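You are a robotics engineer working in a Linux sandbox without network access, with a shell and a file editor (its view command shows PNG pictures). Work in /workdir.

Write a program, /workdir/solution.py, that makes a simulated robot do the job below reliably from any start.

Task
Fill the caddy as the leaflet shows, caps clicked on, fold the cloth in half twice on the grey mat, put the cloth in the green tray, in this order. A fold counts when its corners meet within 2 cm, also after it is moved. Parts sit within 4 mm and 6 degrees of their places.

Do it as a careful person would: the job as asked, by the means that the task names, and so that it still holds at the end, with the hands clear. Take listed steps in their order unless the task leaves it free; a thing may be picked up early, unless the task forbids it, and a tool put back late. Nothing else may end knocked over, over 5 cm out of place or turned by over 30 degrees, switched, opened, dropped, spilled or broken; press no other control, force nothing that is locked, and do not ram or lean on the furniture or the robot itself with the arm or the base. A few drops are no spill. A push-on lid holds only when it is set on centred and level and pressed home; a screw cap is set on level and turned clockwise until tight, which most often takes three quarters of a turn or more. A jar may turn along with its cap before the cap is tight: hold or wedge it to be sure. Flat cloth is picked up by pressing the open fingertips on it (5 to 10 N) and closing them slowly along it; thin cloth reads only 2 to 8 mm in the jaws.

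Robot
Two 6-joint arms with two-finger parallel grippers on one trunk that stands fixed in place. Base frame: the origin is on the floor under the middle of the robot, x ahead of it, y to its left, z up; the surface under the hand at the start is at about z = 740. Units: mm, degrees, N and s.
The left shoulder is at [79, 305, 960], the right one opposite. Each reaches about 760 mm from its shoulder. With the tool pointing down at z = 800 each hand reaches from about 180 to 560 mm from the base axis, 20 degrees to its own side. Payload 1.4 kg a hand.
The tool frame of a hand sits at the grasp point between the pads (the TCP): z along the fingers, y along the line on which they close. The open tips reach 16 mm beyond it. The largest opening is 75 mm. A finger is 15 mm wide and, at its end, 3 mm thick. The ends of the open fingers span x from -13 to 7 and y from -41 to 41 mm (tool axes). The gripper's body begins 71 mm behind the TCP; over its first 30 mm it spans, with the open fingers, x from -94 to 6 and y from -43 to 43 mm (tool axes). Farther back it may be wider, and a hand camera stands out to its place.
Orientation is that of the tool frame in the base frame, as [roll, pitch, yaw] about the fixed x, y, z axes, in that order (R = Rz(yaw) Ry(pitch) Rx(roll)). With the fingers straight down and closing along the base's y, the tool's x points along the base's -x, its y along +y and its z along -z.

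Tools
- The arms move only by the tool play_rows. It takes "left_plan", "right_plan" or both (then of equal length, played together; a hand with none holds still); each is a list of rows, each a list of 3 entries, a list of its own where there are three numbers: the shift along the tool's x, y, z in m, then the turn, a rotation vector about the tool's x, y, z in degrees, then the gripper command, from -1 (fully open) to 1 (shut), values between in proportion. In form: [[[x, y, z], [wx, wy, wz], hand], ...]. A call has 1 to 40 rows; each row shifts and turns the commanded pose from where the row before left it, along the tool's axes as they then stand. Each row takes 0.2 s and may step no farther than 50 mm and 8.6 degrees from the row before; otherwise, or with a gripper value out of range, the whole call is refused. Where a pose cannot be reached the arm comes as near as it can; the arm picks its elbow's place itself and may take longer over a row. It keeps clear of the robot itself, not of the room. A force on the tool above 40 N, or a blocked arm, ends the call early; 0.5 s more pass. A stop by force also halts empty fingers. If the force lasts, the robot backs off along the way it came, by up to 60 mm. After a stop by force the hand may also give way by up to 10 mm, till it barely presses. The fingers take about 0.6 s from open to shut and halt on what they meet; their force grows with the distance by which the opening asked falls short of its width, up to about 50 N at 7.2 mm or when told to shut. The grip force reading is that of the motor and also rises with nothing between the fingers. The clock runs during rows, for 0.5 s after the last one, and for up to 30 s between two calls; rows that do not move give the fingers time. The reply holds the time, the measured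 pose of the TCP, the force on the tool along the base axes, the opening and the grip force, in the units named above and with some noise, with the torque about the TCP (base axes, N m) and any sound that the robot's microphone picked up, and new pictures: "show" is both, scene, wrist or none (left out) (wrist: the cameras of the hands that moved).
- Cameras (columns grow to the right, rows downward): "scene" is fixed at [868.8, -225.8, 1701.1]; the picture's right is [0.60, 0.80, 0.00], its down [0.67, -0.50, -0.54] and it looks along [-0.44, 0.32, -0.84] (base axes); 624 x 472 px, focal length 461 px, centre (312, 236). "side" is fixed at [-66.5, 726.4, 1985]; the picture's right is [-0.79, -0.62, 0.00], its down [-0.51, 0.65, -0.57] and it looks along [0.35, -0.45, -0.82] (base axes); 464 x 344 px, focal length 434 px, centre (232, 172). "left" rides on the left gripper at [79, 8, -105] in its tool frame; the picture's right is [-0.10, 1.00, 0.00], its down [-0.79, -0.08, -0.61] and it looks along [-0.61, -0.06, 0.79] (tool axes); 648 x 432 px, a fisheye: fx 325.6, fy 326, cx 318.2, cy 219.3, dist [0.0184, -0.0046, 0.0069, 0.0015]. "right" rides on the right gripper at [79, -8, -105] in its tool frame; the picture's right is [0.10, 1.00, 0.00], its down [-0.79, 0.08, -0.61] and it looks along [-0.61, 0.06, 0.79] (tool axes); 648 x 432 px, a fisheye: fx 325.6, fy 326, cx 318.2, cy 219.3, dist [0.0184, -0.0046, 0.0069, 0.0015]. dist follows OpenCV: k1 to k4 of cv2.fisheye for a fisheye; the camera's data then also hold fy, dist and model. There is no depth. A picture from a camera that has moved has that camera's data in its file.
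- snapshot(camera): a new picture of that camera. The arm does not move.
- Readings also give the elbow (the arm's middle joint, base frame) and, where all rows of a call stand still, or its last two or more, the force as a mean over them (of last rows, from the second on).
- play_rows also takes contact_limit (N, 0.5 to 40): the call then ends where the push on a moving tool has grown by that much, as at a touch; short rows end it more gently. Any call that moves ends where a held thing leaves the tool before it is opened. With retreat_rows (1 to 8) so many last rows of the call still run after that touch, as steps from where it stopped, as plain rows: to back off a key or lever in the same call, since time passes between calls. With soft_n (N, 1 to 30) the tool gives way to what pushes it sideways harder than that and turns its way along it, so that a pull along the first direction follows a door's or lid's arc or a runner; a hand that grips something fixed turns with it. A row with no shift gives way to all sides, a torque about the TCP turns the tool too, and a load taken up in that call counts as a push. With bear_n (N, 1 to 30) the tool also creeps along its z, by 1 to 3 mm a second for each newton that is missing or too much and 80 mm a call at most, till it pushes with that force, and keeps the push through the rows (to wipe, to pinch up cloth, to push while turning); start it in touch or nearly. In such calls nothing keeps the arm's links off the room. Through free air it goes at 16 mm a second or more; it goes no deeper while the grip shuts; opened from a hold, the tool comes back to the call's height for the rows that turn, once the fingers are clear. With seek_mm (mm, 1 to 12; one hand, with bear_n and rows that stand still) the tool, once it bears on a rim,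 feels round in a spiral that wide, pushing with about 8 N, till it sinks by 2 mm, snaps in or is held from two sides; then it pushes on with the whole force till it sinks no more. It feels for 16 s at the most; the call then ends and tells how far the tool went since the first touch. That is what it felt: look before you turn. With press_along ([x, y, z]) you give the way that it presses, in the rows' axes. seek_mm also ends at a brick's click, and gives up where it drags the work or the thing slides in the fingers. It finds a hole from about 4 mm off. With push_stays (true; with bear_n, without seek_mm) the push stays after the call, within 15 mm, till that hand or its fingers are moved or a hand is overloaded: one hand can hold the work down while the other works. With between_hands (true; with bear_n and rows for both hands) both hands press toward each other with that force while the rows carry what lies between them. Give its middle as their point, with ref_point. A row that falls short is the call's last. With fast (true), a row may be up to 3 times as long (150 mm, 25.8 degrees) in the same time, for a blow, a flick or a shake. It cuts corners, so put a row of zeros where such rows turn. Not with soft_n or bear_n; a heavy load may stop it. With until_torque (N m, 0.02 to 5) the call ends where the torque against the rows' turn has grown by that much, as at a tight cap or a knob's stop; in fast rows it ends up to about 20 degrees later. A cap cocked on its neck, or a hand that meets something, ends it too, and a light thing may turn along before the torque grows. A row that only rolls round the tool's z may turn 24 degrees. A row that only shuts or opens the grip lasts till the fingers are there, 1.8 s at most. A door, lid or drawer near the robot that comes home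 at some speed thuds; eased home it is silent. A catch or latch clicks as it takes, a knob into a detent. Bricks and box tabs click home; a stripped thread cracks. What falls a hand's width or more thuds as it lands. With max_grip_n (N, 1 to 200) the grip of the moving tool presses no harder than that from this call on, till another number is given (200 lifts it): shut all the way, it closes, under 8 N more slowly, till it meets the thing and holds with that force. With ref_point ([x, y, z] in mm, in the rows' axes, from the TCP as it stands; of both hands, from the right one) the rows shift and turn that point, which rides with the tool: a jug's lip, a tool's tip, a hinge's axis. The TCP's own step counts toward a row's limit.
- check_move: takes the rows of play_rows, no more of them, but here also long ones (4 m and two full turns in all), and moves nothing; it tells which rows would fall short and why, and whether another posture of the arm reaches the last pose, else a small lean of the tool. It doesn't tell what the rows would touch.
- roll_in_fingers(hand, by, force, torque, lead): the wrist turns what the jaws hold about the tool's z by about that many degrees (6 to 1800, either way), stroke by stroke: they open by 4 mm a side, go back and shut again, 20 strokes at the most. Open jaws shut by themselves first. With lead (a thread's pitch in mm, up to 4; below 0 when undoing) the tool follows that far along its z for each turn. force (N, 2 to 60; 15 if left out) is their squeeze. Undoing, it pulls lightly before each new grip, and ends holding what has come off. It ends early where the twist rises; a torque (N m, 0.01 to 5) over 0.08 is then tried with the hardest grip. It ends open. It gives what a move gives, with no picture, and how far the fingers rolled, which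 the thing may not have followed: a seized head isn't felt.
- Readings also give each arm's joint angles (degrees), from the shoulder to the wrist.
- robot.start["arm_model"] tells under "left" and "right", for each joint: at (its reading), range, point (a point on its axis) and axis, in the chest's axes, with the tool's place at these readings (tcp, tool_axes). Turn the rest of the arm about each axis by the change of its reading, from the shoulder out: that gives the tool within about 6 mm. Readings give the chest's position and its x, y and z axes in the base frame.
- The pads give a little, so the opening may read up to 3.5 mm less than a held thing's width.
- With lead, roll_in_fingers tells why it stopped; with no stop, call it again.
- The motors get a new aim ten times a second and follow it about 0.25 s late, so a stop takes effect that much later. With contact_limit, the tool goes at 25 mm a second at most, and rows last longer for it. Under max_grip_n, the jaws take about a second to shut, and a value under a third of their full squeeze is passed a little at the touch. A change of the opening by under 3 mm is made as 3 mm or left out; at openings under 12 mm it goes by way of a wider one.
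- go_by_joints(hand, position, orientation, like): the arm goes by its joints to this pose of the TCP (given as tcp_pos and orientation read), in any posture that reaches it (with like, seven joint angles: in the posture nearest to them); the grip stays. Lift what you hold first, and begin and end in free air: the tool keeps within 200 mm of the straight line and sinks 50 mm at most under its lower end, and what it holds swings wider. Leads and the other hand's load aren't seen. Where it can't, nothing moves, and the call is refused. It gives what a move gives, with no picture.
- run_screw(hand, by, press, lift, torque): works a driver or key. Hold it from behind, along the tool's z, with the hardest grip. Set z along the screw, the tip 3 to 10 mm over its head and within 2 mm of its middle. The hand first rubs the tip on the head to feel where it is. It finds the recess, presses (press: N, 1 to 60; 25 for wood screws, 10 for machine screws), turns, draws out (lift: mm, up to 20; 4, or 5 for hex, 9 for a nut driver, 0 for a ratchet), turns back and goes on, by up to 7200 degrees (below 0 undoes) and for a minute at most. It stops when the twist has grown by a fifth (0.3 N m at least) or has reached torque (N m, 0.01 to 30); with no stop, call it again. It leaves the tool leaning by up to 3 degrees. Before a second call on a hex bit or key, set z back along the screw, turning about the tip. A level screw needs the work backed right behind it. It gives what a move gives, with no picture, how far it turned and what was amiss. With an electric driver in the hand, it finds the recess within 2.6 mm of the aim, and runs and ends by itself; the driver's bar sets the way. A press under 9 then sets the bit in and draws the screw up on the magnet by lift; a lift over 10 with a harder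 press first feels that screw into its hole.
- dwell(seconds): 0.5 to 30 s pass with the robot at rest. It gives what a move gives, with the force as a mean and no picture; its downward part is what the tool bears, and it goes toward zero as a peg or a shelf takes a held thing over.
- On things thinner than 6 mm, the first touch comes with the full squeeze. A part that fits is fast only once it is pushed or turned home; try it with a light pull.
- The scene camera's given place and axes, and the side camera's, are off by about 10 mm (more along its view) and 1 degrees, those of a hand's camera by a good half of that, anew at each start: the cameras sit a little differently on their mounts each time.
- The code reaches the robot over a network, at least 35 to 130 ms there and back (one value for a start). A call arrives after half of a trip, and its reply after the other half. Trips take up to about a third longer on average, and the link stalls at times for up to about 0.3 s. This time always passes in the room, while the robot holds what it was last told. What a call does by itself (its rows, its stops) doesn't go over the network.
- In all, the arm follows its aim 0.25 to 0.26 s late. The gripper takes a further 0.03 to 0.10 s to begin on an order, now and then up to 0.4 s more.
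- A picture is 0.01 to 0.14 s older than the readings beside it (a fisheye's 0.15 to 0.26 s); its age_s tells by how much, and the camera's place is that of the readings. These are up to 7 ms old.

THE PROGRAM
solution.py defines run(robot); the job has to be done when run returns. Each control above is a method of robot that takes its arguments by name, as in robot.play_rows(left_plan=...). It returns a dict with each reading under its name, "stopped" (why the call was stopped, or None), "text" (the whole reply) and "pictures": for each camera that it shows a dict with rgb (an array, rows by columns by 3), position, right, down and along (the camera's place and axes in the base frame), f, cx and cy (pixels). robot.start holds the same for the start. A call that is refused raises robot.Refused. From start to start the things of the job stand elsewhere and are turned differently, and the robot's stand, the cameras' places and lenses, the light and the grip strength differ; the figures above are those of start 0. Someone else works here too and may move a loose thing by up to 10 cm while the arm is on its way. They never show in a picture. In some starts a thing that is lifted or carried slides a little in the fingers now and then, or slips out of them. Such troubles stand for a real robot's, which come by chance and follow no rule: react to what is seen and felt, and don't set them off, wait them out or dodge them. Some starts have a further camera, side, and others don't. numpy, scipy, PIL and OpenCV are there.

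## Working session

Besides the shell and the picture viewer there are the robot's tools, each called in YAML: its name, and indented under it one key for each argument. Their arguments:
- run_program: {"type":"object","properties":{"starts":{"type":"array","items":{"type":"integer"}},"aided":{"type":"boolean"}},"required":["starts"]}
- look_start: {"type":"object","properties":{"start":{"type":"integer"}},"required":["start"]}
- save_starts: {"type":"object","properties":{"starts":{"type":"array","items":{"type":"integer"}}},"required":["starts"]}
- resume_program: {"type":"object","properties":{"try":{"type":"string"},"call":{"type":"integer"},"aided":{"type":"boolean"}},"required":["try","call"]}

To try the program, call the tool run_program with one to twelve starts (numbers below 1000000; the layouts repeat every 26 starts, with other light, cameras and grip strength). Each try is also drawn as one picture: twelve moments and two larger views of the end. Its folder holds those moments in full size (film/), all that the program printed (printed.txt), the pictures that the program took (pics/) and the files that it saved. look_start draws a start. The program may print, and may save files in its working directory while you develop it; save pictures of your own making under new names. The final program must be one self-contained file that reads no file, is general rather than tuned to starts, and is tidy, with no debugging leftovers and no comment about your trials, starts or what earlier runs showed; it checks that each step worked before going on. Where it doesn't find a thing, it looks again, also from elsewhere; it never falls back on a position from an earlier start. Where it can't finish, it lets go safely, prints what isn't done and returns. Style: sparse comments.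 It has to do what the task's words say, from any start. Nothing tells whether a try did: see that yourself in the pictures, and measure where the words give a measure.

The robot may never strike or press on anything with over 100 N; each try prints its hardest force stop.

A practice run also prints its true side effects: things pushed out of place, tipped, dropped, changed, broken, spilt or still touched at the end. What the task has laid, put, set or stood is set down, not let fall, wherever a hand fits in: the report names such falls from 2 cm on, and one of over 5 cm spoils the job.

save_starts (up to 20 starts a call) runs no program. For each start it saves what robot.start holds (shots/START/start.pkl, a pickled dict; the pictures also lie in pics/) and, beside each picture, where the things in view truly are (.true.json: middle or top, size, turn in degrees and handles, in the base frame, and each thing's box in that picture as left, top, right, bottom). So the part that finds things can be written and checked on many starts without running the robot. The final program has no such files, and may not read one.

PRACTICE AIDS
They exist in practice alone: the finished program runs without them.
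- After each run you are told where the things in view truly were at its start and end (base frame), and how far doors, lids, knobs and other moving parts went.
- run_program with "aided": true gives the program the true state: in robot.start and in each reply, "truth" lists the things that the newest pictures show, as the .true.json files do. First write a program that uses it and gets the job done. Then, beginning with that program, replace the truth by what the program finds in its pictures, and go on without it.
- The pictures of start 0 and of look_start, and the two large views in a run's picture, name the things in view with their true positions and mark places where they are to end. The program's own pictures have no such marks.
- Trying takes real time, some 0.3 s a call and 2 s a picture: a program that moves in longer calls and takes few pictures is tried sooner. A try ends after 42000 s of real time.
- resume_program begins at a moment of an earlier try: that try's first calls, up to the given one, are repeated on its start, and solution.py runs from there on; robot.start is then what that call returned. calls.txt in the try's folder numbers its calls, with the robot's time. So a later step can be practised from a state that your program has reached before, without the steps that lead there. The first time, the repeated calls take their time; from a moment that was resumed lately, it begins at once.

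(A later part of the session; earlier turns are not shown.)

```bash
cd /workdir && for r in 126 128 145 146; do ./cy.sh $r | sed -E 's/ F2.*//; s/ (d|pitch)[0-9a-zA-Z,]*//' | cut -c1-120; done
```

```text
0: l7/1.9 r2/2.5 F1 -1,-6,2|-7,6,10 l8/2.3
3: l5/1.7 r4/1.7 F1 -5,-8,2|-9,3,10 l8/2.8
4: l2/1.5 r2/2.1 F1 -4,-9,2|-8,2,10 l10/3.2
12: l2/1.6 r2/2.0 F1 -4,-8,2|-6,3,9 l9/2.0
14: l2/2.0 r3/2.5 F1 -4,-8,2|-5,4,10 l8/2.8
23: l1/0.0 r2/2.4 l4/3.4 F1 5,-36,11|-9,28,12 r24/1.2
0: l7/1.9 r2/1.9 F1 -5,-5,2|-5,9,10 l9/2.5
2: l18/0.0 r4/2.6 l18/2.6 l18/2.6 F1 -12,-5,28|2,55,11 l9/4.2 l9/2.6
3: l4/1.7 r4/2.2 F1 -6,-9,12|-6,4,2 l9/2.8
4: l2/1.5 r1/2.5 F1 -7,-9,11|-9,3,10 l11/3.4
5: l8/3.0 r4/2.8 F1 2,-10,12|-7,6,11 r9/3.0
12: l2/1.6 r2/1.6 F1 -10,-6,11|-10,8,3 l9/2.3
14: l2/2.2 r3/2.5 F1 -6,-8,2|-7,2,11 l9/2.2
18: l2/1.9 r2/1.9 F1 -6,-11,12|-15,4,11 l14/3.7
0: l7/2.1 r2/1.9 F1 3,-10,2|-7,3,10 l9/1.9 l8/2.5
2: l18/1.9 r5/2.6 F1 -276,-90,0|-2,67,14 l6/0.0 l7/0.0 l7/0.0 STUCK the two left corners could not be picked up
3: l4/1.7 r4/2.5 F1 -3,-8,2|-6,4,10 l8/3.1
4: l2/1.5 r1/1.9 F1 -6,-9,2|-6,1,10 l11/2.5
5: l6/4.4 r4/2.5 F1 4,-13,11|-11,-1,9 r9/3.0
12: l3/1.6 r2/2.0 F1 -6,-9,2|-11,1,8 l9/2.0
14: l2/2.0 r2/2.4 F1 -4,-10,11|-4,5,10 l9/2.2
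18: STUCK stopped in row 4 (left hand): the held thing l2/1.9 r2/1.9 F1 -7,-12,14|-13,4,10 l17/3.3
20: l8/1.2 r8/2.6 l8/0.0 l12/0.0 l9/0.0 l2/3.8 STUCK the cloth is out of reach
23: l7/0.0 r1/4.3 l6/1.7 F1 0,-9,16|-3,7,12 r22/3.4
0: l7/1.7 r2/1.9 F1 1,-4,1|-2,7,10 l9/3.8
3: l4/1.7 r4/2.5 F1 -4,-9,10|-9,4,10 l8/2.8
4: l2/2.1 r2/2.9 F1 11,-20,2|-13,-1,13 l9/1.9 l8/3.0
5: l9/0.0 r5/1.8 l8/3.7 F1 -10,-4,5|-8,6,11 r9/3.5
12: l2/1.6 r2/2.0 F1 -9,-9,11|-8,4,9 l9/2.3
14: l2/1.6 r3/2.5 F1 0,-9,2|-5,3,11 l8/2.8
```

```bash
cd /workdir && cp src/m_cloth.py dev/old12_cloth.txt && cp src/l_pinch.py dev/old12_pinch.txt && python3 - <<'E'
from ed import *
f='src/l_pinch.py'
sub(f,'''def blueness(view, spots):''','''def top_corner(view, rough, out):
    """The tip of the pack's top layer near a corner that points a way, by the shade along its edges; None if it is not seen."""
    grid = Map(-80, 25, -80, 25, .5)
    spots = rough + grid.spots(8) @ rot(2, 45 - bearing(out))
    colour, seen = sample(view.colour, view.pixels(spots)), view.sees(spots)
    shade, blue = np.log(colour.sum(-1) + .05), cv2.GaussianBlur(np.float32(tint(colour, 'cloth')), (0, 0), 1.5)
    offsets = Map(-36, 36.1, -36, 36.1, .5).xy
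    smear = lambda image, weight: cv2.filter2D(np.float32(image), -1, np.float32(share(weight)))

    def edge(across, along):
        band = lambda image, at: smear(image, np.exp(-((across - at) / .8) ** 2 - (along / 4) ** 2))
        step = band(shade, -1.2) - band(shade, 1.2) - .3 * (band(shade, -4) - band(shade, 4))
        on_cloth = band(blue, 2.5) ** 2
        sure = (np.clip((step - .012) / .04, 0, 1) * on_cloth + .45 * (1 - on_cloth)) * band(blue, -2) ** 2 * (band(seen, 0) > .99)
        return smear(sure, np.exp(-(across / .6) ** 2 + along / 25) * (along < 0))

    one, other = (np.max([edge(*np.moveaxis(axes @ rot(2, angle)[:2, :2], -1, 0)) for angle in range(-21, 22, 3)], 0) for axes in (offsets, offsets[..., ::-1]))
    score = (2 * np.sqrt(np.abs(one * other)) - .003 * grid.xy.sum(-1)) * (norm(grid.xy + 8) < 32)
    return level(spots.reshape(-1, 3)[score.argmax()], rough[2]) if score.max() > .6 else None


def blueness(view, spots):''')
sub(f,'''    def pat(self, arm, spot, force=3.5):
        tool = self.posture(arm, spot, np.cross(unit(level(spot - SHOULDER[arm.side], 0)), UP), 1, range(-30, 31, 6), width=0,
                            also=[40 * UP], twists=range(-90, 91, 30))
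        self.hover(arm, tool, 0)
        self.touch(arm, tool, -force * UP)
        self.relax(arm)
        self.rise(arm)
''','''    def overlook(self, arm, spot):
        """A picture of a spot from straight above."""
        draw = lambda low, high: self.chance.uniform(low, high, 3000)
        R, aside = aim(draw(-150, 150), draw(-32, -20), draw(-20, 20)), np.c_[draw(-40, 40), draw(-40, 40), draw(-10, 10)]
        q = arm.joints(Pose(spot + 200 * UP + aside - R @ arm.mount.p, R))
        cost, good = norm((q - arm.q) * EFFORT) / 6 + norm(aside), np.nonzero(slack(q) > 5)[0]
        good = good[np.argsort(cost[good])][:200]
        if len(good):
            good = good[gap(self.obstacles(arm)[1:] + self.other(arm).solids(), arm.balls(q[good], OPEN)) > 12]
        if not len(good):
            raise Stuck('no camera can be brought over the cloth')
        self.travel(arm, q[good[0]])
        self.release(arm, OPEN)
        return self.look(arm)

    def pat(self, arm, spot, out, force=3.5, shift=0 * UP):
        """Presses the shut fingers on the cloth, and slides its top layer along."""
        tool = self.posture(arm, spot, np.cross(UP, out), -1, [0], 8, 0, [40 * UP, shift], (0, -8, 8, -16, 16))
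        self.hover(arm, tool, 0)
        self.touch(arm, tool, -force * UP)
        goal = self.tip(arm) + shift
        for _ in range(3):
            miss = level(goal - self.tip(arm), 0)
            if norm(miss) > 2.5:
                self.play({arm: arm.order + np.outer([.33, .67, 1], self.sideways(arm, miss))})
        self.relax(arm)
        self.rise(arm)
''')
sub(f,".clip(max=90 * (layers > 1))",".clip(max=90 * (layers > 1 or drops[0] > THICK[1] + 1))")
f='src/m_cloth.py'
sub(f,"K('hx', -1)","K('hx', -2)"); sub(f,"K('hy', 2)","K('hy', 0)")
sub(f,'''        self.stack = target, (ahead, across)
''','''        self.stack = target, (ahead, across)
        self.park(self.left)
        self.even_up(*self.stack)

    def even_up(self, corner, edges):
        """Slides the top layer till its tip lies on the corners below; returns the outmost corner."""
        out = unit(sum(edges))
        for tries_left in range(K('slides', 3), -1, -1):
            view = self.overlook(self.right, corner - 10 * out)
            outmost, top = cloth_corner([view], corner, *edges, corner[2] + 3, 30), top_corner(view, corner, out)
            self.tell('above', None, view); C = self.corners(); uv = lambda p: None if p is None else (np.array([out, np.cross(UP, out)]) @ (p - C[2])).round()  # dev
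            log('    c2', uv(corner), 'outmost', uv(outmost), 'top', uv(top), uv(C[3])); top = level(C[3], corner[2]) if K('truth', 0) else top  # dev
            outmost = corner if outmost is None else level(outmost, corner[2])
            shift = 0 * UP if top is None else (corner + outmost) / 2 - K('under', 3) * out - top
            if norm(shift) < K('close', 7) or not tries_left:
                return outmost
            self.pat(self.right, top - 28 * out + 4 * UP, out, K('fs', 1.), shift * min(1, 18 / norm(shift)))
''')
sub(f,"if norm(goal.p - place.p) < 28 and","if norm(goal.p - place.p) < 24 and")
sub(f,'''        x = min(self.tray.pose.p[0], SHOULDER['right'][0] + np.sqrt(K('dock', 490) ** 2 - (y - SHOULDER['right'][1]) ** 2))
''','''        easy, utmost = SHOULDER['right'][0] + np.sqrt(np.square([490, 512]) - (y - SHOULDER['right'][1]) ** 2)
        x = np.clip(self.tray.pose.p[0], min(corner[0] + 70, easy), np.clip(corner[0] + 70, easy, utmost))
''')
block(f,"    def nip(self","    def tow(self",'''    def nip(self, corner, edges):
        """The right hand takes the very tips of the corners between its fingers, which twists them but leaves no crease."""
        arm, out = self.right, unit(sum(edges))
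        arm.facing = -1
        grip = lambda spot, width: self.posture(arm, spot, np.cross(UP, out), -1, [0], K('pitch', 27), width, [40 * UP], (0, -8, 8, -16, 16))
        for more in (0, 3, 6):
            spot = corner - (K('d', 6) + more) * out
            self.hover(arm, grip(spot, 70), 70)
            view = self.look(arm)
            outmost = cloth_corner([view], corner, *edges, MAT + 5)
            self.tell('stack', [corner] + [outmost] * (outmost is not None), view)  # dev
            width = 56 if outmost is None else np.clip(26 + 2.83 * max(edges @ (outmost - spot)), 50, 72)
            self.grip([arm], width)
            if self.straddle(arm, grip(spot, width)):
                self.tell('gripped')  # dev
                self.carry({arm: self.trailing(level(self.tip(arm)), out, [(0, 20), (0, 45)])}, 8)
                self.tell('lifted', None, self.look(arm))  # dev
                return
            self.carry({arm: [arm.tool()] * 4}, 5, 45)
            self.rise(arm)
        raise Stuck('the corners of the pack could not be picked up')

''')
sub(f,"rot(2, skew / 4) @ way, TABLE + 4)","rot(2, np.clip(skew / 4, -3, 3)) @ way, TABLE + 4)")
sub(f,'''        for back in K('pats', (20,)):
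            self.pat(arm, spot - back * way + 3 * UP)
            self.tell('patted', None, self.look(arm))  # dev
''','''        self.tell('above', None, self.overlook(arm, spot - 5 * way))  # dev
        for back in K('pats', (20,)):
            self.pat(arm, spot - back * way + 3 * UP, way)
            self.tell('patted', None, self.overlook(arm, spot - 5 * way))  # dev
''')
E
grep -n "def block" -A5 ed.py; sed -n '/def nip/,/def tow/p' src/m_cloth.py | tail -4; sed -i 's/    def left_behind(s, \*a): return False/    def left_behind(s, *a): return False\n    def overlook(s, a, p):\n        Folder.overlook(s, a, p); print(" ov%.0f" % norm(((a.tool() * a.mount).p - p)[:2]), end="")/; s/^G\[.cloth_corner.\] = /G["top_corner"] = lambda v, c, o: c - 15 * o; G["_K"]["slides"] = 1; &/' t34.py; ./var.sh none "[dict()]" dbg cdbg full; python3 t34.py "{}" "[0,1,6,18,22]"
```

```text
3:def block(f,start,end,new):
4-    f='/workdir/'+f;s=open(f).read();i=s.index(start);j=s.index(end,i) if end else len(s);open(f,'w').write(s[:i]+new+s[j:])
            self.rise(arm)
        raise Stuck('the corners of the pack could not be picked up')

    def tow(self):
0        site [-20.   7.] leftonce tilt 27 gap 30 |  ov5 ov5gain tilt 27 gap 30 |        tray tilt 0 [-0. -0.] -2 -> -10 (-10)       drape skew -4 tilt 39 ov8 ov3       tray tilt 0 [-0. -0.] -10 -> -2 (-2)stow tilt 45 gap 30 | 
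1        site [-20.   7.] rightonce tilt 39 gap 30 |  ov6 ov5gain tilt 27 gap 30 |        tray tilt 27 [-0.  0.] 6 -> -14 (-14)       drape skew -32 tilt 42 ov20 ov27       tray tilt 16 [ -2. -34.] -14 -> -14 (6)       tray tilt 16 [ -2. -34.] -14 -> -14 (6)       tray tilt 16 [ -2. -34.] -14 -> -14 (6)       tray tilt 16 [ -2. -34.] -14 -> -14 (6)stow STUCK the tray could not be slid along ['<module>', 'stow', 'shift_tray'] ('right', array([ 555., -598.,  754.]), -14, 1)
6        site [ 0. 22.] leftonce tilt 27 gap 30 |  ov6 ov3gain tilt 27 gap 30 |        tray tilt 0 [-0. -0.] -5 -> -10 (-10)       drape skew -5 tilt 36 ov4 ov2       tray tilt 0 [-0.  0.] -10 -> -5 (-5)stow tilt 45 gap 30 | 
18        site [-20.  22.] leftonce tilt 27 gap 30 |  ov6 ov5gain tilt 52 gap 30 |        tray tilt 24 [-0. -0.] -6 -> -14 (-14)       drape skew -17 tilt 42 ov9 ov9       tray tilt 26 [-0.  0.] -14 -> -6 (-6)stow tilt 42 gap 30 | 
22        site [-20.  -8.] rightonce tilt 27 gap 30 |  ov6 ov3gain tilt 39 gap 30 |        tray tilt 0 [-0.  0.] -1 -> -14 (-14)       drape skew -9 tilt 39 ov8 ov14       tray tilt 0 [0. 0.] -14 -> -1 (-1)stow tilt 45 gap 30 | 
```

```bash
cd /workdir && grep -n "def toward" -A4 src/a_kin.py; python3 - <<'E'
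from ed import *
f='src/m_cloth.py'
block(f,"    def shift_tray(self","    def dock(self",'''    def tray_grip(self, place, goal):
        """The poses in which the right hand holds the tray's near wall before and after it has slid, and turned as far as may be."""
        arm, options, shift = self.right, [], goal.p - place.p
        for facing in (1, -1):
            with suppress(Stuck):
                tool = self.posture(arm, (place * WALL).p, place.R[:, 0], facing, also=[40 * UP, 1.1 * shift, shift + 40 * UP], width=26, skip=[self.tray])
                for part in (1, .5, 0):
                    end = Pose(goal.p, rot(2, part * bearing(goal.R[:, 0] @ place.R)) @ place.R) * place.inv() * tool
                    options += [(slant(tool) - 60 * part - 5 * facing, tool, end)] * bool(slack(arm.joints(end)) > 2)
        if not options:
            raise Stuck('the tray is out of reach')
        return min(options, key=lambda option: option[0])[1:]

    def shift_tray(self, goal):
        arm = self.right
        for attempt in range(5):
            self.park(self.left)
            place = self.tray_place()
            if norm(goal.p - place.p) < 22 + 2 * attempt and abs(bearing(goal.R[:, 0] @ place.R)) < 11 + 3 * attempt:
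                return
            tool, end = self.tray_grip(place, goal)
            self.grip([arm], 26, 4)
            self.travel(arm, arm.joints(tool * Pose(-35 * UP)))
            self.settle(arm, (tool * Pose(TIP - 30 * UP)).p, TIP, 2)
            self.glide(arm, tool, 10)
            self.grip([arm], 0, 6, max_grip_n=12)
            with suppress(Slipped):
                self.glide(arm, end, 8, False)
            self.tray.pose = (end * tool.inv() * self.tray.pose).shifted(level(self.tip(arm) - (end * Pose(TIP)).p, 0))
            self.release(arm, 26)
            self.glide(arm, arm.tool() * Pose(-40 * UP))
            self.find(self.tray)
            log('   tray tilt %.0f' % slant(tool), (self.tray_place().p - goal.p)[:2].round(), '%.0f -> %.0f (%.0f)' % tuple(bearing(p.R[:, 0]) for p in (place, self.tray_place(), goal)))  # dev
        raise Stuck('the tray could not be slid along')

''')
sub(f,"DRAPE = [(240, 250), (220, 195), (165, 140), (105, 92), (45, 45), (0, 7)]","WALL = Pose([-99.5, 0, 14])")
E
./var.sh none "[dict()]" dbg cdbg full; cat > reach.sh <<'E'
rm -f tmp/o_range*; for r in "range(0,13)" "range(13,26)"; do python3 t34.py "{}" "$r" > "tmp/o_$r.txt" 2>&1 & done; wait; cat tmp/o_range* | sed -E 's/  */ /g; s/\. / /g; s/\.]/]/g; s/tilt//g; s/ gap [0-9]* \|//g; s/site//; s/once//; s/\[-?0 -?0\]//g; s/\(-?[0-9]+\)//g; s/ ov[0-9]\b//g; s/  +/ /g' > tmp/reach.txt; grep -c stow tmp/reach.txt; grep -E "STUCK|Error|^(1|18) " tmp/reach.txt | cut -c1-220
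E
bash reach.sh
```

```text
26
1 [-20 7] right 39 ov5gain 27 tray 27 6 -> -14 drape skew -32 42 ov20 ov27 tray 15 -14 -> -4 stow 45 
18 [-20 22] left 27 ov5gain 52 tray 24 -6 -> -14 drape skew -17 42 tray 29 -14 -> -6 stow 42 
```

```bash
cd /workdir && ./var.sh none "[dict(truth=1)]" dbg cdbg full
```

```text
(no output)
```

run_program:
  starts: [1,3,6,8,9,10,11,12,13,14,15,16]
  aided: true

```text
start 1: the program ran to its end; ended at 1857 s after 1095 calls; force stops 0; side effects: none; picture: runs/147_start1/film.png
truly, at the start (base frame, mm): marker caddy middle [689.0, 77.0, 763.0], turned -174.0 degrees; black marker middle [473.0, 147.0, 755.0], turned -90.0 degrees; blue marker middle [473.0, 235.0, 755.0], turned -90.0 degrees; red marker middle [473.0, 105.0, 755.0], turned -90.0 degrees; green marker middle [473.0, 191.0, 755.0], turned -90.0 degrees; board eraser middle [657.0, 225.0, 755.0], turned -103.0 degrees; board spray bottle middle [375.0, -120.0, 798.0], turned -109.0 degrees; black marker cap middle [454.0, 25.0, 750.0], turned 161.0 degrees; blue marker cap middle [392.0, -14.0, 750.0], turned -91.0 degrees; red marker cap middle [631.0, -65.0, 752.0], turned -139.0 degrees; green marker cap middle [362.0, 231.0, 750.0], turned 118.0 degrees; cloth middle [613.0, -254.0, 744.0], its own corners [[433.0, -133.0, 743.0], [491.0, -433.0, 743.0], [792.0, -370.0, 741.0], [738.0, -86.0, 743.0]], 99% lying open; grey mat top [584.0, -255.0, 742.0], turned -90.0 degrees; tray top [654.0, -588.0, 744.0], turned -84.0 degrees
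truly, at the end (base frame, mm): marker caddy middle [690.0, 77.0, 763.0], turned -173.0 degrees; black marker middle [759.0, 54.0, 810.0], turned -128.0 degrees; blue marker middle [716.0, 50.0, 810.0], turned -162.0 degrees; red marker middle [672.0, 45.0, 810.0], turned -76.0 degrees; green marker middle [627.0, 40.0, 810.0], turned -69.0 degrees; board eraser middle [713.0, 100.0, 761.0], turned 6.0 degrees; board spray bottle middle [628.0, 91.0, 804.0], turned -68.0 degrees; black marker cap middle [759.0, 54.0, 864.0], turned 133.0 degrees; blue marker cap middle [716.0, 50.0, 864.0], turned 127.0 degrees; red marker cap middle [672.0, 45.0, 864.0], turned 144.0 degrees; green marker cap middle [627.0, 40.0, 864.0], turned 157.0 degrees; cloth middle [627.0, -592.0, 757.0], its own corners [[696.0, -710.0, 753.0], [666.0, -688.0, 745.0], [649.0, -452.0, 741.0], [689.0, -696.0, 764.0]], 30% lying open; grey mat top [584.0, -255.0, 742.0], turned -90.0 degrees; tray top [632.0, -595.0, 744.0], turned -103.0 degrees
calls 1095 real 2529

start 3: the program ran to its end; ended at 1146 s after 573 calls; force stops 0; side effects: none; picture: runs/147_start3/film.png
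truly, at the start (base frame, mm): marker caddy middle [557.0, 248.0, 763.0], turned -171.0 degrees; black marker middle [373.0, 397.0, 755.0], turned -90.0 degrees; blue marker middle [373.0, 485.0, 755.0], turned -90.0 degrees; red marker middle [373.0, 355.0, 755.0], turned -90.0 degrees; green marker middle [373.0, 441.0, 755.0], turned -90.0 degrees; board eraser middle [669.0, 444.0, 755.0], turned 115.0 degrees; board spray bottle middle [512.0, 400.0, 798.0], turned -144.0 degrees; black marker cap middle [531.0, 483.0, 750.0], turned 92.0 degrees; blue marker cap middle [363.0, 272.0, 750.0], turned -70.0 degrees; red marker cap middle [464.0, 522.0, 750.0], turned -166.0 degrees; green marker cap middle [273.0, 469.0, 750.0], turned 80.0 degrees; cloth middle [473.0, -29.0, 744.0], its own corners [[293.0, 92.0, 743.0], [351.0, -208.0, 743.0], [652.0, -145.0, 743.0], [598.0, 139.0, 743.0]], 99% lying open; grey mat top [484.0, -5.0, 742.0], turned -90.0 degrees; tray top [680.0, -327.0, 744.0], turned -90.0 degrees
truly, at the end (base frame, mm): marker caddy middle [557.0, 248.0, 763.0], turned -171.0 degrees; black marker middle [627.0, 229.0, 810.0], turned -72.0 degrees; blue marker middle [583.0, 223.0, 810.0], turned -138.0 degrees; red marker middle [540.0, 216.0, 810.0], turned -162.0 degrees; green marker middle [496.0, 209.0, 810.0], turned -26.0 degrees; board eraser middle [579.0, 273.0, 761.0], turned -171.0 degrees; board spray bottle middle [492.0, 260.0, 804.0], turned 176.0 degrees; black marker cap middle [627.0, 229.0, 864.0], turned 139.0 degrees; blue marker cap middle [583.0, 223.0, 864.0], turned 141.0 degrees; red marker cap middle [540.0, 216.0, 864.0], turned 87.0 degrees; green marker cap middle [496.0, 209.0, 864.0], turned -160.0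 degrees; cloth middle [685.0, -338.0, 749.0], its own corners [[755.0, -411.0, 750.0], [756.0, -411.0, 748.0], [759.0, -405.0, 750.0], [754.0, -410.0, 753.0]], 25% lying open; grey mat top [484.0, -5.0, 742.0], turned -90.0 degrees; tray top [674.0, -334.0, 744.0], turned -91.0 degrees
calls 573 real 1692

start 6: the program ran to its end; ended at 1008 s after 498 calls; force stops 0; side effects: wb red marker on the floor; wb red cap on the floor; picture: runs/147_start6/film.png
truly, at the start (base frame, mm): marker caddy middle [545.0, 317.0, 763.0], turned 88.0 degrees; black marker middle [323.0, 397.0, 755.0], turned -90.0 degrees; blue marker middle [323.0, 485.0, 755.0], turned -90.0 degrees; red marker middle [323.0, 355.0, 755.0], turned -90.0 degrees; green marker middle [323.0, 441.0, 755.0], turned -90.0 degrees; board eraser middle [494.0, 482.0, 755.0], turned 7.0 degrees; board spray bottle middle [415.0, 212.0, 798.0], turned 90.0 degrees; black marker cap middle [208.0, 421.0, 750.0], turned -66.0 degrees; blue marker cap middle [341.0, 232.0, 750.0], turned -174.0 degrees; red marker cap middle [415.0, 297.0, 750.0], turned -3.0 degrees; green marker cap middle [333.0, 305.0, 750.0], turned -129.0 degrees; cloth middle [410.0, 6.0, 744.0], its own corners [[239.0, 139.0, 743.0], [276.0, -165.0, 743.0], [581.0, -122.0, 743.0], [546.0, 165.0, 743.0]], 99% lying open; grey mat top [434.0, -5.0, 742.0], turned -90.0 degrees; tray top [505.0, -336.0, 744.0], turned -95.0 degrees
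truly, at the end (base frame, mm): marker caddy middle [543.0, 318.0, 763.0], turned 68.0 degrees; black marker middle [490.0, 267.0, 810.0], turned -127.0 degrees; blue marker middle [507.0, 309.0, 810.0], turned -121.0 degrees; red marker middle [210.0, 287.0, 10.0], turned -80.0 degrees; green marker middle [540.0, 390.0, 810.0], turned -114.0 degrees; board eraser middle [494.0, 482.0, 755.0], turned 7.0 degrees; board spray bottle middle [415.0, 212.0, 798.0], turned 90.0 degrees; black marker cap middle [208.0, 421.0, 750.0], turned -66.0 degrees; blue marker cap middle [341.0, 232.0, 750.0], turned -174.0 degrees; red marker cap middle [263.0, 297.0, 10.0], turned 101.0 degrees; green marker cap middle [540.0, 390.0, 864.0], turned 129.0 degrees; cloth middle [410.0, 6.0, 744.0], its own corners [[239.0, 139.0, 743.0], [276.0, -165.0, 743.0], [581.0, -122.0, 743.0], [546.0, 165.0, 743.0]], 99% lying open; grey mat top [434.0, -5.0, 742.0], turned -90.0 degrees; tray top [505.0, -336.0, 744.0], turned -95.0 degrees
STUCK the red cap is not in its place
calls 498 real 1297

start 8: the program ran to its end; ended at 1152 s after 580 calls; force stops 0; side effects: none; picture: runs/147_start8/film.png
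truly, at the start (base frame, mm): marker caddy middle [509.0, 365.0, 763.0], turned -87.0 degrees; black marker middle [373.0, 447.0, 755.0], turned -90.0 degrees; blue marker middle [373.0, 535.0, 755.0], turned -90.0 degrees; red marker middle [373.0, 405.0, 755.0], turned -90.0 degrees; green marker middle [373.0, 491.0, 755.0], turned -90.0 degrees; board eraser middle [637.0, 502.0, 755.0], turned -116.0 degrees; board spray bottle middle [415.0, 343.0, 798.0], turned -106.0 degrees; black marker cap middle [613.0, 318.0, 750.0], turned 94.0 degrees; blue marker cap middle [420.0, 271.0, 750.0], turned -88.0 degrees; red marker cap middle [431.0, 579.0, 750.0], turned -26.0 degrees; green marker cap middle [342.0, 284.0, 750.0], turned -119.0 degrees; cloth middle [509.0, 49.0, 744.0], its own corners [[362.0, 208.0, 743.0], [348.0, -97.0, 743.0], [656.0, -105.0, 743.0], [670.0, 183.0, 743.0]], 98% lying open; grey mat top [484.0, 45.0, 742.0], turned -90.0 degrees; tray top [582.0, -289.0, 744.0], turned -89.0 degrees
truly, at the end (base frame, mm): marker caddy middle [509.0, 365.0, 763.0], turned -87.0 degrees; black marker middle [536.0, 433.0, 810.0], turned -94.0 degrees; blue marker middle [538.0, 389.0, 810.0], turned -115.0 degrees; red marker middle [541.0, 345.0, 810.0], turned -112.0 degrees; green marker middle [543.0, 301.0, 810.0], turned -43.0 degrees; board eraser middle [487.0, 393.0, 761.0], turned -88.0 degrees; board spray bottle middle [494.0, 302.0, 804.0], turned 40.0 degrees; black marker cap middle [536.0, 433.0, 864.0], turned 154.0 degrees; blue marker cap middle [538.0, 389.0, 864.0], turned 176.0 degrees; red marker cap middle [541.0, 345.0, 864.0], turned 111.0 degrees; green marker cap middle [543.0, 301.0, 864.0], turned 143.0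 degrees; cloth middle [602.0, -306.0, 748.0], its own corners [[676.0, -373.0, 752.0], [678.0, -375.0, 751.0], [676.0, -374.0, 745.0], [679.0, -371.0, 753.0]], 27% lying open; grey mat top [484.0, 45.0, 742.0], turned -90.0 degrees; tray top [585.0, -290.0, 744.0], turned -88.0 degrees
calls 580 real 1660

start 9: the program ran to its end; ended at 1654 s after 878 calls; force stops 0; side effects: none; picture: runs/147_start9/film.png
truly, at the start (base frame, mm): marker caddy middle [582.0, 322.0, 763.0], turned 65.0 degrees; black marker middle [373.0, 397.0, 755.0], turned -90.0 degrees; blue marker middle [373.0, 485.0, 755.0], turned -90.0 degrees; red marker middle [373.0, 355.0, 755.0], turned -90.0 degrees; green marker middle [373.0, 441.0, 755.0], turned -90.0 degrees; board eraser middle [562.0, 470.0, 755.0], turned -5.0 degrees; board spray bottle middle [333.0, 272.0, 798.0], turned -104.0 degrees; black marker cap middle [276.0, 460.0, 750.0], turned 119.0 degrees; blue marker cap middle [436.0, 239.0, 750.0], turned 45.0 degrees; red marker cap middle [266.0, 327.0, 750.0], turned -142.0 degrees; green marker cap middle [263.0, 205.0, 750.0], turned -49.0 degrees; cloth middle [459.0, -14.0, 744.0], its own corners [[303.0, 136.0, 743.0], [307.0, -169.0, 743.0], [615.0, -159.0, 743.0], [611.0, 129.0, 743.0]], 100% lying open; grey mat top [484.0, -5.0, 742.0], turned -90.0 degrees; tray top [659.0, -333.0, 744.0], turned -99.0 degrees
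truly, at the end (base frame, mm): marker caddy middle [585.0, 322.0, 763.0], turned 63.0 degrees; black marker middle [527.0, 277.0, 810.0], turned -143.0 degrees; blue marker middle [547.0, 316.0, 810.0], turned -124.0 degrees; red marker middle [570.0, 356.0, 810.0], turned -72.0 degrees; green marker middle [376.0, 345.0, 750.0], turned -168.0 degrees; board eraser middle [591.0, 291.0, 761.0], turned 63.0 degrees; board spray bottle middle [630.0, 369.0, 804.0], turned -120.0 degrees; black marker cap middle [527.0, 277.0, 864.0], turned 125.0 degrees; blue marker cap middle [547.0, 316.0, 864.0], turned 161.0 degrees; red marker cap middle [570.0, 356.0, 864.0], turned 139.0 degrees; green marker cap middle [388.0, 292.0, 750.0], turned 13.0 degrees; cloth middle [459.0, -14.0, 744.0], its own corners [[303.0, 136.0, 743.0], [307.0, -169.0, 743.0], [615.0, -159.0, 743.0], [611.0, 129.0, 743.0]], 100% lying open; grey mat top [484.0, -5.0, 742.0], turned -90.0 degrees; tray top [659.0, -333.0, 744.0], turned -99.0 degrees
STUCK the green cap is not in its place
calls 878 real 2236

start 10: the program ran to its end; ended at 1162 s after 579 calls; force stops 0; side effects: none; picture: runs/147_start10/film.png
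truly, at the start (base frame, mm): marker caddy middle [579.0, 254.0, 763.0], turned -179.0 degrees; black marker middle [373.0, 397.0, 755.0], turned -90.0 degrees; blue marker middle [373.0, 485.0, 755.0], turned -90.0 degrees; red marker middle [373.0, 355.0, 755.0], turned -90.0 degrees; green marker middle [373.0, 441.0, 755.0], turned -90.0 degrees; board eraser middle [529.0, 449.0, 755.0], turned -17.0 degrees; board spray bottle middle [423.0, 208.0, 798.0], turned -63.0 degrees; black marker cap middle [666.0, 360.0, 750.0], turned -51.0 degrees; blue marker cap middle [280.0, 279.0, 750.0], turned -36.0 degrees; red marker cap middle [370.0, 283.0, 750.0], turned -145.0 degrees; green marker cap middle [334.0, 205.0, 750.0], turned -9.0 degrees; cloth middle [518.0, -1.0, 744.0], its own corners [[345.0, 129.0, 743.0], [386.0, -174.0, 743.0], [691.0, -126.0, 741.0], [652.0, 160.0, 743.0]], 99% lying open; grey mat top [484.0, -5.0, 742.0], turned -90.0 degrees; tray top [676.0, -319.0, 744.0], turned -76.0 degrees
truly, at the end (base frame, mm): marker caddy middle [579.0, 254.0, 763.0], turned -179.0 degrees; black marker middle [646.0, 224.0, 810.0], turned -44.0 degrees; blue marker middle [602.0, 224.0, 810.0], turned -46.0 degrees; red marker middle [558.0, 224.0, 810.0], turned -55.0 degrees; green marker middle [513.0, 223.0, 810.0], turned -134.0 degrees; board eraser middle [604.0, 275.0, 761.0], turned 0.0 degrees; board spray bottle middle [516.0, 275.0, 804.0], turned -150.0 degrees; black marker cap middle [646.0, 224.0, 864.0], turned 74.0 degrees; blue marker cap middle [602.0, 224.0, 864.0], turned 122.0 degrees; red marker cap middle [558.0, 224.0, 864.0], turned -115.0 degrees; green marker cap middle [513.0, 223.0, 864.0], turned 116.0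 degrees; cloth middle [662.0, -347.0, 748.0], its own corners [[752.0, -398.0, 752.0], [751.0, -399.0, 751.0], [749.0, -396.0, 745.0], [751.0, -396.0, 754.0]], 27% lying open; grey mat top [484.0, -5.0, 742.0], turned -90.0 degrees; tray top [660.0, -335.0, 744.0], turned -80.0 degrees
calls 579 real 1674

start 11: the program ran to its end; ended at 1222 s after 604 calls; force stops 0; side effects: none; picture: runs/147_start11/film.png
truly, at the start (base frame, mm): marker caddy middle [539.0, 300.0, 763.0], turned -90.0 degrees; black marker middle [373.0, 397.0, 755.0], turned -90.0 degrees; blue marker middle [373.0, 485.0, 755.0], turned -90.0 degrees; red marker middle [373.0, 355.0, 755.0], turned -90.0 degrees; green marker middle [373.0, 441.0, 755.0], turned -90.0 degrees; board eraser middle [629.0, 298.0, 755.0], turned -92.0 degrees; board spray bottle middle [408.0, 210.0, 798.0], turned -75.0 degrees; black marker cap middle [654.0, 428.0, 750.0], turned -149.0 degrees; blue marker cap middle [272.0, 336.0, 750.0], turned 53.0 degrees; red marker cap middle [321.0, 265.0, 750.0], turned 180.0 degrees; green marker cap middle [325.0, 205.0, 750.0], turned -41.0 degrees; cloth middle [458.0, 2.0, 744.0], its own corners [[303.0, 154.0, 743.0], [305.0, -152.0, 743.0], [613.0, -145.0, 743.0], [612.0, 144.0, 743.0]], 100% lying open; grey mat top [484.0, -5.0, 742.0], turned -90.0 degrees; tray top [663.0, -322.0, 744.0], turned -97.0 degrees
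truly, at the end (base frame, mm): marker caddy middle [506.0, 300.0, 763.0], turned -90.0 degrees; black marker middle [537.0, 366.0, 810.0], turned -135.0 degrees; blue marker middle [535.0, 322.0, 810.0], turned -63.0 degrees; red marker middle [536.0, 278.0, 810.0], turned -106.0 degrees; green marker middle [536.0, 235.0, 810.0], turned -44.0 degrees; board eraser middle [486.0, 328.0, 761.0], turned -89.0 degrees; board spray bottle middle [485.0, 241.0, 804.0], turned -92.0 degrees; black marker cap middle [537.0, 366.0, 864.0], turned 120.0 degrees; blue marker cap middle [535.0, 322.0, 864.0], turned -158.0 degrees; red marker cap middle [536.0, 278.0, 864.0], turned -169.0 degrees; green marker cap middle [536.0, 235.0, 864.0], turned 139.0 degrees; cloth middle [643.0, -336.0, 749.0], its own corners [[707.0, -416.0, 758.0], [697.0, -420.0, 753.0], [698.0, -420.0, 745.0], [708.0, -409.0, 761.0]], 27% lying open; grey mat top [484.0, -5.0, 742.0], turned -90.0 degrees; tray top [644.0, -323.0, 744.0], turned -98.0 degrees
calls 604 real 1759

start 12: the program ran to its end; ended at 1258 s after 611 calls; force stops 0; side effects: none; picture: runs/147_start12/film.png
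truly, at the start (base frame, mm): marker caddy middle [571.0, 362.0, 763.0], turned -6.0 degrees; black marker middle [423.0, 497.0, 755.0], turned -90.0 degrees; blue marker middle [423.0, 585.0, 755.0], turned -90.0 degrees; red marker middle [423.0, 455.0, 755.0], turned -90.0 degrees; green marker middle [423.0, 541.0, 755.0], turned -90.0 degrees; board eraser middle [563.0, 501.0, 755.0], turned -7.0 degrees; board spray bottle middle [325.0, 233.0, 798.0], turned 72.0 degrees; black marker cap middle [327.0, 352.0, 750.0], turned 163.0 degrees; blue marker cap middle [429.0, 307.0, 750.0], turned -158.0 degrees; red marker cap middle [325.0, 452.0, 750.0], turned -124.0 degrees; green marker cap middle [723.0, 469.0, 750.0], turned -174.0 degrees; cloth middle [534.0, 95.0, 744.0], its own corners [[363.0, 227.0, 743.0], [400.0, -76.0, 743.0], [705.0, -32.0, 743.0], [670.0, 253.0, 743.0]], 99% lying open; grey mat top [534.0, 95.0, 742.0], turned -90.0 degrees; tray top [695.0, -223.0, 744.0], turned -107.0 degrees
truly, at the end (base frame, mm): marker caddy middle [549.0, 333.0, 764.0], turned -7.0 degrees; black marker middle [487.0, 371.0, 810.0], turned -141.0 degrees; blue marker middle [531.0, 367.0, 810.0], turned -142.0 degrees; red marker middle [574.0, 362.0, 810.0], turned -141.0 degrees; green marker middle [617.0, 355.0, 810.0], turned -142.0 degrees; board eraser middle [518.0, 317.0, 763.0], turned -6.0 degrees; board spray bottle middle [606.0, 305.0, 806.0], turned -178.0 degrees; black marker cap middle [488.0, 372.0, 865.0], turned 123.0 degrees; blue marker cap middle [531.0, 368.0, 865.0], turned -116.0 degrees; red marker cap middle [575.0, 363.0, 865.0], turned -108.0 degrees; green marker cap middle [617.0, 356.0, 865.0], turned 134.0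 degrees; cloth middle [680.0, -238.0, 748.0], its own corners [[722.0, -331.0, 750.0], [722.0, -332.0, 748.0], [725.0, -326.0, 746.0], [721.0, -329.0, 752.0]], 27% lying open; grey mat top [534.0, 95.0, 742.0], turned -90.0 degrees; tray top [676.0, -223.0, 744.0], turned -107.0 degrees
calls 611 real 1778

start 13: the program ran to its end; ended at 1310 s after 683 calls; force stops 0; side effects: none; picture: runs/147_start13/film.png
truly, at the start (base frame, mm): marker caddy middle [539.0, 350.0, 763.0], turned -90.0 degrees; black marker middle [373.0, 447.0, 755.0], turned -90.0 degrees; blue marker middle [373.0, 535.0, 755.0], turned -90.0 degrees; red marker middle [373.0, 405.0, 755.0], turned -90.0 degrees; green marker middle [373.0, 491.0, 755.0], turned -90.0 degrees; board eraser middle [590.0, 506.0, 755.0], turned 178.0 degrees; board spray bottle middle [324.0, 269.0, 798.0], turned -22.0 degrees; black marker cap middle [297.0, 352.0, 750.0], turned -135.0 degrees; blue marker cap middle [408.0, 255.0, 750.0], turned 131.0 degrees; red marker cap middle [680.0, 458.0, 750.0], turned -103.0 degrees; green marker cap middle [641.0, 355.0, 750.0], turned -53.0 degrees; cloth middle [471.0, 13.0, 744.0], its own corners [[302.0, 149.0, 743.0], [333.0, -155.0, 743.0], [639.0, -118.0, 743.0], [610.0, 169.0, 743.0]], 99% lying open; grey mat top [484.0, 45.0, 742.0], turned -90.0 degrees; tray top [588.0, -255.0, 744.0], turned -91.0 degrees
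truly, at the end (base frame, mm): marker caddy middle [539.0, 350.0, 763.0], turned -90.0 degrees; black marker middle [570.0, 415.0, 810.0], turned -111.0 degrees; blue marker middle [570.0, 371.0, 810.0], turned -106.0 degrees; red marker middle [569.0, 329.0, 810.0], turned -137.0 degrees; green marker middle [570.0, 284.0, 810.0], turned -45.0 degrees; board eraser middle [519.0, 378.0, 761.0], turned -90.0 degrees; board spray bottle middle [518.0, 287.0, 804.0], turned 24.0 degrees; black marker cap middle [570.0, 415.0, 864.0], turned 131.0 degrees; blue marker cap middle [570.0, 371.0, 864.0], turned 148.0 degrees; red marker cap middle [569.0, 329.0, 864.0], turned 144.0 degrees; green marker cap middle [570.0, 284.0, 864.0], turned -152.0 degrees; cloth middle [595.0, -248.0, 759.0], its own corners [[673.0, -351.0, 748.0], [658.0, -344.0, 745.0], [524.0, -138.0, 754.0], [680.0, -338.0, 745.0]], 30% lying open; grey mat top [484.0, 45.0, 742.0], turned -90.0 degrees; tray top [588.0, -261.0, 744.0], turned -93.0 degrees
calls 683 real 1831

start 14: the program ran to its end; ended at 1423 s after 655 calls; force stops 0; side effects: none; picture: runs/147_start14/film.png
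truly, at the start (base frame, mm): marker caddy middle [522.0, 297.0, 763.0], turned -86.0 degrees; black marker middle [373.0, 347.0, 755.0], turned -90.0 degrees; blue marker middle [373.0, 435.0, 755.0], turned -90.0 degrees; red marker middle [373.0, 305.0, 755.0], turned -90.0 degrees; green marker middle [373.0, 391.0, 755.0], turned -90.0 degrees; board eraser middle [652.0, 215.0, 755.0], turned -85.0 degrees; board spray bottle middle [535.0, 440.0, 798.0], turned 80.0 degrees; black marker cap middle [367.0, 246.0, 750.0], turned -37.0 degrees; blue marker cap middle [290.0, 194.0, 750.0], turned 41.0 degrees; red marker cap middle [377.0, 160.0, 750.0], turned 153.0 degrees; green marker cap middle [428.0, 218.0, 750.0], turned -153.0 degrees; cloth middle [520.0, -78.0, 744.0], its own corners [[362.0, 70.0, 743.0], [370.0, -235.0, 743.0], [678.0, -221.0, 743.0], [671.0, 67.0, 743.0]], 99% lying open; grey mat top [484.0, -55.0, 742.0], turned -90.0 degrees; tray top [715.0, -398.0, 744.0], turned -92.0 degrees
truly, at the end (base frame, mm): marker caddy middle [522.0, 297.0, 763.0], turned -86.0 degrees; black marker middle [547.0, 364.0, 810.0], turned -113.0 degrees; blue marker middle [551.0, 321.0, 810.0], turned -112.0 degrees; red marker middle [554.0, 277.0, 810.0], turned -131.0 degrees; green marker middle [557.0, 233.0, 810.0], turned -42.0 degrees; board eraser middle [499.0, 323.0, 761.0], turned 93.0 degrees; board spray bottle middle [504.0, 236.0, 804.0], turned 65.0 degrees; black marker cap middle [547.0, 364.0, 864.0], turned 155.0 degrees; blue marker cap middle [551.0, 321.0, 864.0], turned 169.0 degrees; red marker cap middle [554.0, 277.0, 864.0], turned -135.0 degrees; green marker cap middle [557.0, 233.0, 864.0], turned -113.0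 degrees; cloth middle [701.0, -405.0, 749.0], its own corners [[770.0, -486.0, 761.0], [767.0, -479.0, 747.0], [765.0, -478.0, 745.0], [770.0, -476.0, 758.0]], 26% lying open; grey mat top [484.0, -55.0, 742.0], turned -90.0 degrees; tray top [690.0, -396.0, 744.0], turned -92.0 degrees
calls 655 real 2043

start 15: the program ran to its end; ended at 463 s after 245 calls; force stops 0; side effects: none; picture: runs/147_start15/film.png
truly, at the start (base frame, mm): marker caddy middle [584.0, 212.0, 764.0], turned 44.0 degrees; black marker middle [373.0, 347.0, 755.0], turned -90.0 degrees; blue marker middle [373.0, 435.0, 755.0], turned -90.0 degrees; red marker middle [373.0, 305.0, 755.0], turned -90.0 degrees; green marker middle [373.0, 391.0, 755.0], turned -90.0 degrees; board eraser middle [639.0, 396.0, 755.0], turned -171.0 degrees; board spray bottle middle [513.0, 364.0, 798.0], turned -111.0 degrees; black marker cap middle [440.0, 250.0, 750.0], turned 77.0 degrees; blue marker cap middle [390.0, 174.0, 750.0], turned -156.0 degrees; red marker cap middle [291.0, 245.0, 750.0], turned 103.0 degrees; green marker cap middle [272.0, 350.0, 750.0], turned 65.0 degrees; cloth middle [450.0, -87.0, 744.0], its own corners [[284.0, 52.0, 743.0], [309.0, -252.0, 743.0], [616.0, -221.0, 743.0], [592.0, 67.0, 743.0]], 99% lying open; grey mat top [484.0, -55.0, 742.0], turned -90.0 degrees; tray top [641.0, -386.0, 744.0], turned -89.0 degrees
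truly, at the end (base frame, mm): marker caddy middle [583.0, 216.0, 764.0], turned 42.0 degrees; black marker middle [373.0, 347.0, 755.0], turned -90.0 degrees; blue marker middle [546.0, 223.0, 811.0], turned -38.0 degrees; red marker middle [578.0, 255.0, 810.0], turned -129.0 degrees; green marker middle [610.0, 284.0, 810.0], turned -46.0 degrees; board eraser middle [639.0, 396.0, 755.0], turned -171.0 degrees; board spray bottle middle [513.0, 364.0, 798.0], turned -111.0 degrees; black marker cap middle [440.0, 250.0, 750.0], turned 77.0 degrees; blue marker cap middle [390.0, 174.0, 750.0], turned -156.0 degrees; red marker cap middle [291.0, 245.0, 750.0], turned 103.0 degrees; green marker cap middle [272.0, 350.0, 750.0], turned 65.0 degrees; cloth middle [450.0, -87.0, 744.0], its own corners [[284.0, 52.0, 743.0], [309.0, -252.0, 743.0], [616.0, -221.0, 743.0], [592.0, 67.0, 743.0]], 99% lying open; grey mat top [484.0, -55.0, 742.0], turned -90.0 degrees; tray top [641.0, -386.0, 744.0], turned -89.0 degrees
STUCK the black marker is not in its place
calls 245 real 686

start 16: the program ran to its end; ended at 614 s after 298 calls; force stops 0; side effects: none; picture: runs/147_start16/film.png
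truly, at the start (base frame, mm): marker caddy middle [461.0, 209.0, 763.0], turned -90.0 degrees; black marker middle [323.0, 297.0, 755.0], turned -90.0 degrees; blue marker middle [323.0, 385.0, 755.0], turned -90.0 degrees; red marker middle [323.0, 255.0, 755.0], turned -90.0 degrees; green marker middle [323.0, 341.0, 755.0], turned -90.0 degrees; board eraser middle [592.0, 278.0, 755.0], turned 123.0 degrees; board spray bottle middle [276.0, 198.0, 798.0], turned 2.0 degrees; black marker cap middle [455.0, 365.0, 750.0], turned 0.0 degrees; blue marker cap middle [239.0, 141.0, 750.0], turned 23.0 degrees; red marker cap middle [629.0, 163.0, 750.0], turned -41.0 degrees; green marker cap middle [311.0, 132.0, 750.0], turned -89.0 degrees; cloth middle [464.0, -108.0, 744.0], its own corners [[281.0, 8.0, 743.0], [346.0, -291.0, 743.0], [646.0, -219.0, 741.0], [585.0, 63.0, 743.0]], 99% lying open; grey mat top [434.0, -105.0, 742.0], turned -90.0 degrees; tray top [643.0, -401.0, 744.0], turned -77.0 degrees
truly, at the end (base frame, mm): marker caddy middle [461.0, 209.0, 763.0], turned -90.0 degrees; black marker middle [492.0, 275.0, 810.0], turned -126.0 degrees; blue marker middle [491.0, 231.0, 810.0], turned -137.0 degrees; red marker middle [491.0, 187.0, 810.0], turned -149.0 degrees; green marker middle [490.0, 142.0, 810.0], turned -145.0 degrees; board eraser middle [592.0, 278.0, 755.0], turned 123.0 degrees; board spray bottle middle [276.0, 198.0, 798.0], turned 2.0 degrees; black marker cap middle [455.0, 365.0, 750.0], turned 0.0 degrees; blue marker cap middle [300.0, 158.0, 750.0], turned -67.0 degrees; red marker cap middle [491.0, 187.0, 864.0], turned -171.0 degrees; green marker cap middle [490.0, 142.0, 864.0], turned -161.0 degrees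; cloth middle [464.0, -108.0, 744.0], its own corners [[281.0, 8.0, 743.0], [346.0, -291.0, 743.0], [646.0, -219.0, 741.0], [585.0, 63.0, 743.0]], 99% lying open; grey mat top [434.0, -105.0, 742.0], turned -90.0 degrees; tray top [643.0, -401.0, 744.0], turned -77.0 degrees
STUCK the blue cap is not in its place
calls 298 real 858
```

```bash
cd /workdir; ./uv.sh 147 above FOLD_AGAIN STOW | sed 's/above/a/g'; for s in 6 9 15 16; do echo "== $s"; grep -a "STUCK\|JUMP\|BRING\|^stand\|Error" runs/147_start$s/out.txt | cut -c1-130 | head -14; done
```

```text
1: truth1 F1 1,-13|-0,4 a 3,7,0|-6,7,1|-25,-8,9 S34/32 a 12,13,0|-6,7,2|-12,2,7 S28/27 a 20,17,0|-4,8,1|4,8,4 S26/26 F2 20,17,0|-4,8,1|4,8,4 S26/26 a 269,-74,20|241,-90,5|249,-75,16 S280/280 STOW 262,-8,12|235,-33,4|247,-11,23 S263/262
3: truth1 F1 -6,-11|-9,2 a -12,-1,5|-4,-4,9|-23,-2,10 S25/23 a -7,1,6|-1,-4,8|-8,3,10 S13/10 a -2,-1,8|-1,-4,8|-4,0,12 S13/5 F2 -2,-1,8|-1,-4,8|-4,0,12 S13/5 a 0,-8,4|0,-8,2|-1,-5,7 S9/8 STOW 1,-7,0|2,-6,-2|0,-7,3 S8/7
6: truth1 STUCK the red cap is not in its place
8: truth1 F1 -7,-7|-5,5 a -9,-2,6|-4,1,6|-10,-3,10 S14/10 a -7,-1,7|-4,1,7|-6,0,11 S12/7 F2 -7,-1,7|-4,1,7|-6,0,11 S12/7 a -2,1,9|1,1,9|-1,1,11 S11/3 STOW -1,1,7|2,1,6|0,4,8 S9/4
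9: truth1 STUCK the green cap is not in its place
10: truth1 F1 -6,-9|-8,2 a -11,1,4|-4,-4,10|-21,-1,10 S23/21 a -4,6,7|-2,-4,9|-8,4,11 S14/10 a -2,6,7|-1,-4,8|-4,3,11 S12/10 F2 -2,6,7|-1,-4,8|-4,3,11 S12/10 a 2,-1,10|2,-2,8|-1,1,12 S12/4 STOW 4,1,7|4,-1,6|1,1,9 S9/4
11: truth1 F1 -6,-8|-10,1 a -7,1,9|-7,-3,9|-15,-2,12 S19/15 a 0,11,5|-4,-3,5|-2,12,11 S16/15 a 1,11,5|-4,-3,4|-1,9,10 S14/14 F2 1,11,5|-4,-3,4|-1,9,10 S14/14 a -2,-4,10|0,1,9|-4,9,12 S15/13 STOW 2,9,13|-1,-1,8|-2,15,16 S22/16
12: truth1 F1 -3,-8|-12,9 a 1,1,6|1,-2,5|-21,1,10 S23/22 a 1,1,5|1,-2,4|-5,5,10 S12/9 F2 1,1,5|1,-2,4|-5,5,10 S12/9 a 5,2,5|4,1,3|3,4,6 S8/5 STOW 3,-6,4|4,-6,2|1,-5,6 S8/7
13: truth1 F1 -5,-8|-9,1 a 6,1,1|-5,1,2|-13,-3,12 S22/19 a 6,1,3|-5,1,2|3,4,7 S11/11 F2 6,1,3|-5,1,2|3,4,7 S11/11 a 256,-23,-6|244,-30,-9|247,-17,-9 S257/257 STOW 259,-24,-6|244,-30,-9|253,-10,-9 S260/260
14: truth1 F1 -7,-10|-7,5 a 9,2,2|-1,4,2|1,2,5 S11/11 F2 9,2,2|-1,4,2|1,2,5 S11/11 a 10,6,25|1,4,9|-4,8,9 S28/15 STOW 10,-1,16|2,1,2|2,5,13 S19/10
15: truth1 STUCK the black marker is not in its place
16: truth1 STUCK the blue cap is not in its place
== 6
stand ['eraser'] [ 90.   19.6 104.  103.8  33.3 107.8 103.8  22.5 107.8 103.8  21.6 107.8 103.8  21.9  24.3 103.8  24.7  23.7 103.
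BRING caddy 80
stand ['eraser'] [ 90.   19.6 104.  103.8  33.3 107.8 103.8  22.5 107.8 103.8  21.5 107.8 103.8  21.9  24.3 103.8  24.7  23.7 103.
   STUCK the red cap does not go in 356
   STUCK the red cap was not found 430
   STUCK the red cap was not found 496
STUCK the red cap is not in its place
== 9
   STUCK the red marker does not go in 170
   JUMP 461 board eraser [593. 274. 779.] [589. 267. 779.]
   JUMP 484 board eraser [597. 266. 778.] [592. 260. 779.]
   JUMP 506 board eraser [595. 265. 777.] [591. 258. 778.]
   STUCK the eraser does not go in 509
   STUCK the green cap does not go in 661
   STUCK the green cap does not go in 712
   STUCK the green cap does not go in 761
   STUCK the green cap does not go in 810
   JUMP 827 green marker [356. 214. 751.] [353. 223. 751.]
   JUMP 827 green marker cap [337. 265. 750.] [335. 274. 750.]
   STUCK stopped in row 4 (left hand): the held thing left the tool; the commanded pose is now the measured one 827
   STUCK the green cap does not go in 868
STUCK the green cap is not in its place
== 15
   STUCK the fingers met something beside the black marker 182
   STUCK the fingers met something beside the black marker 194
   STUCK the fingers met something beside the black marker 206
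   STUCK the fingers met something beside the black marker 218
   STUCK the fingers met something beside the black marker 229
   STUCK the fingers met something beside the black marker 242
STUCK the black marker is not in its place
== 16
   JUMP 275 blue marker cap [239. 141. 750.] [290. 156. 750.]
   JUMP 276 blue marker cap [290. 156. 750.] [300. 158. 750.]
   STUCK the blue cap has moved 278
   STUCK something is in the way of the arm 283
   STUCK something is in the way of the arm 286
   STUCK something is in the way of the arm 289
   STUCK something is in the way of the arm 292
   STUCK something is in the way of the arm 295
STUCK the blue cap is not in its place
```

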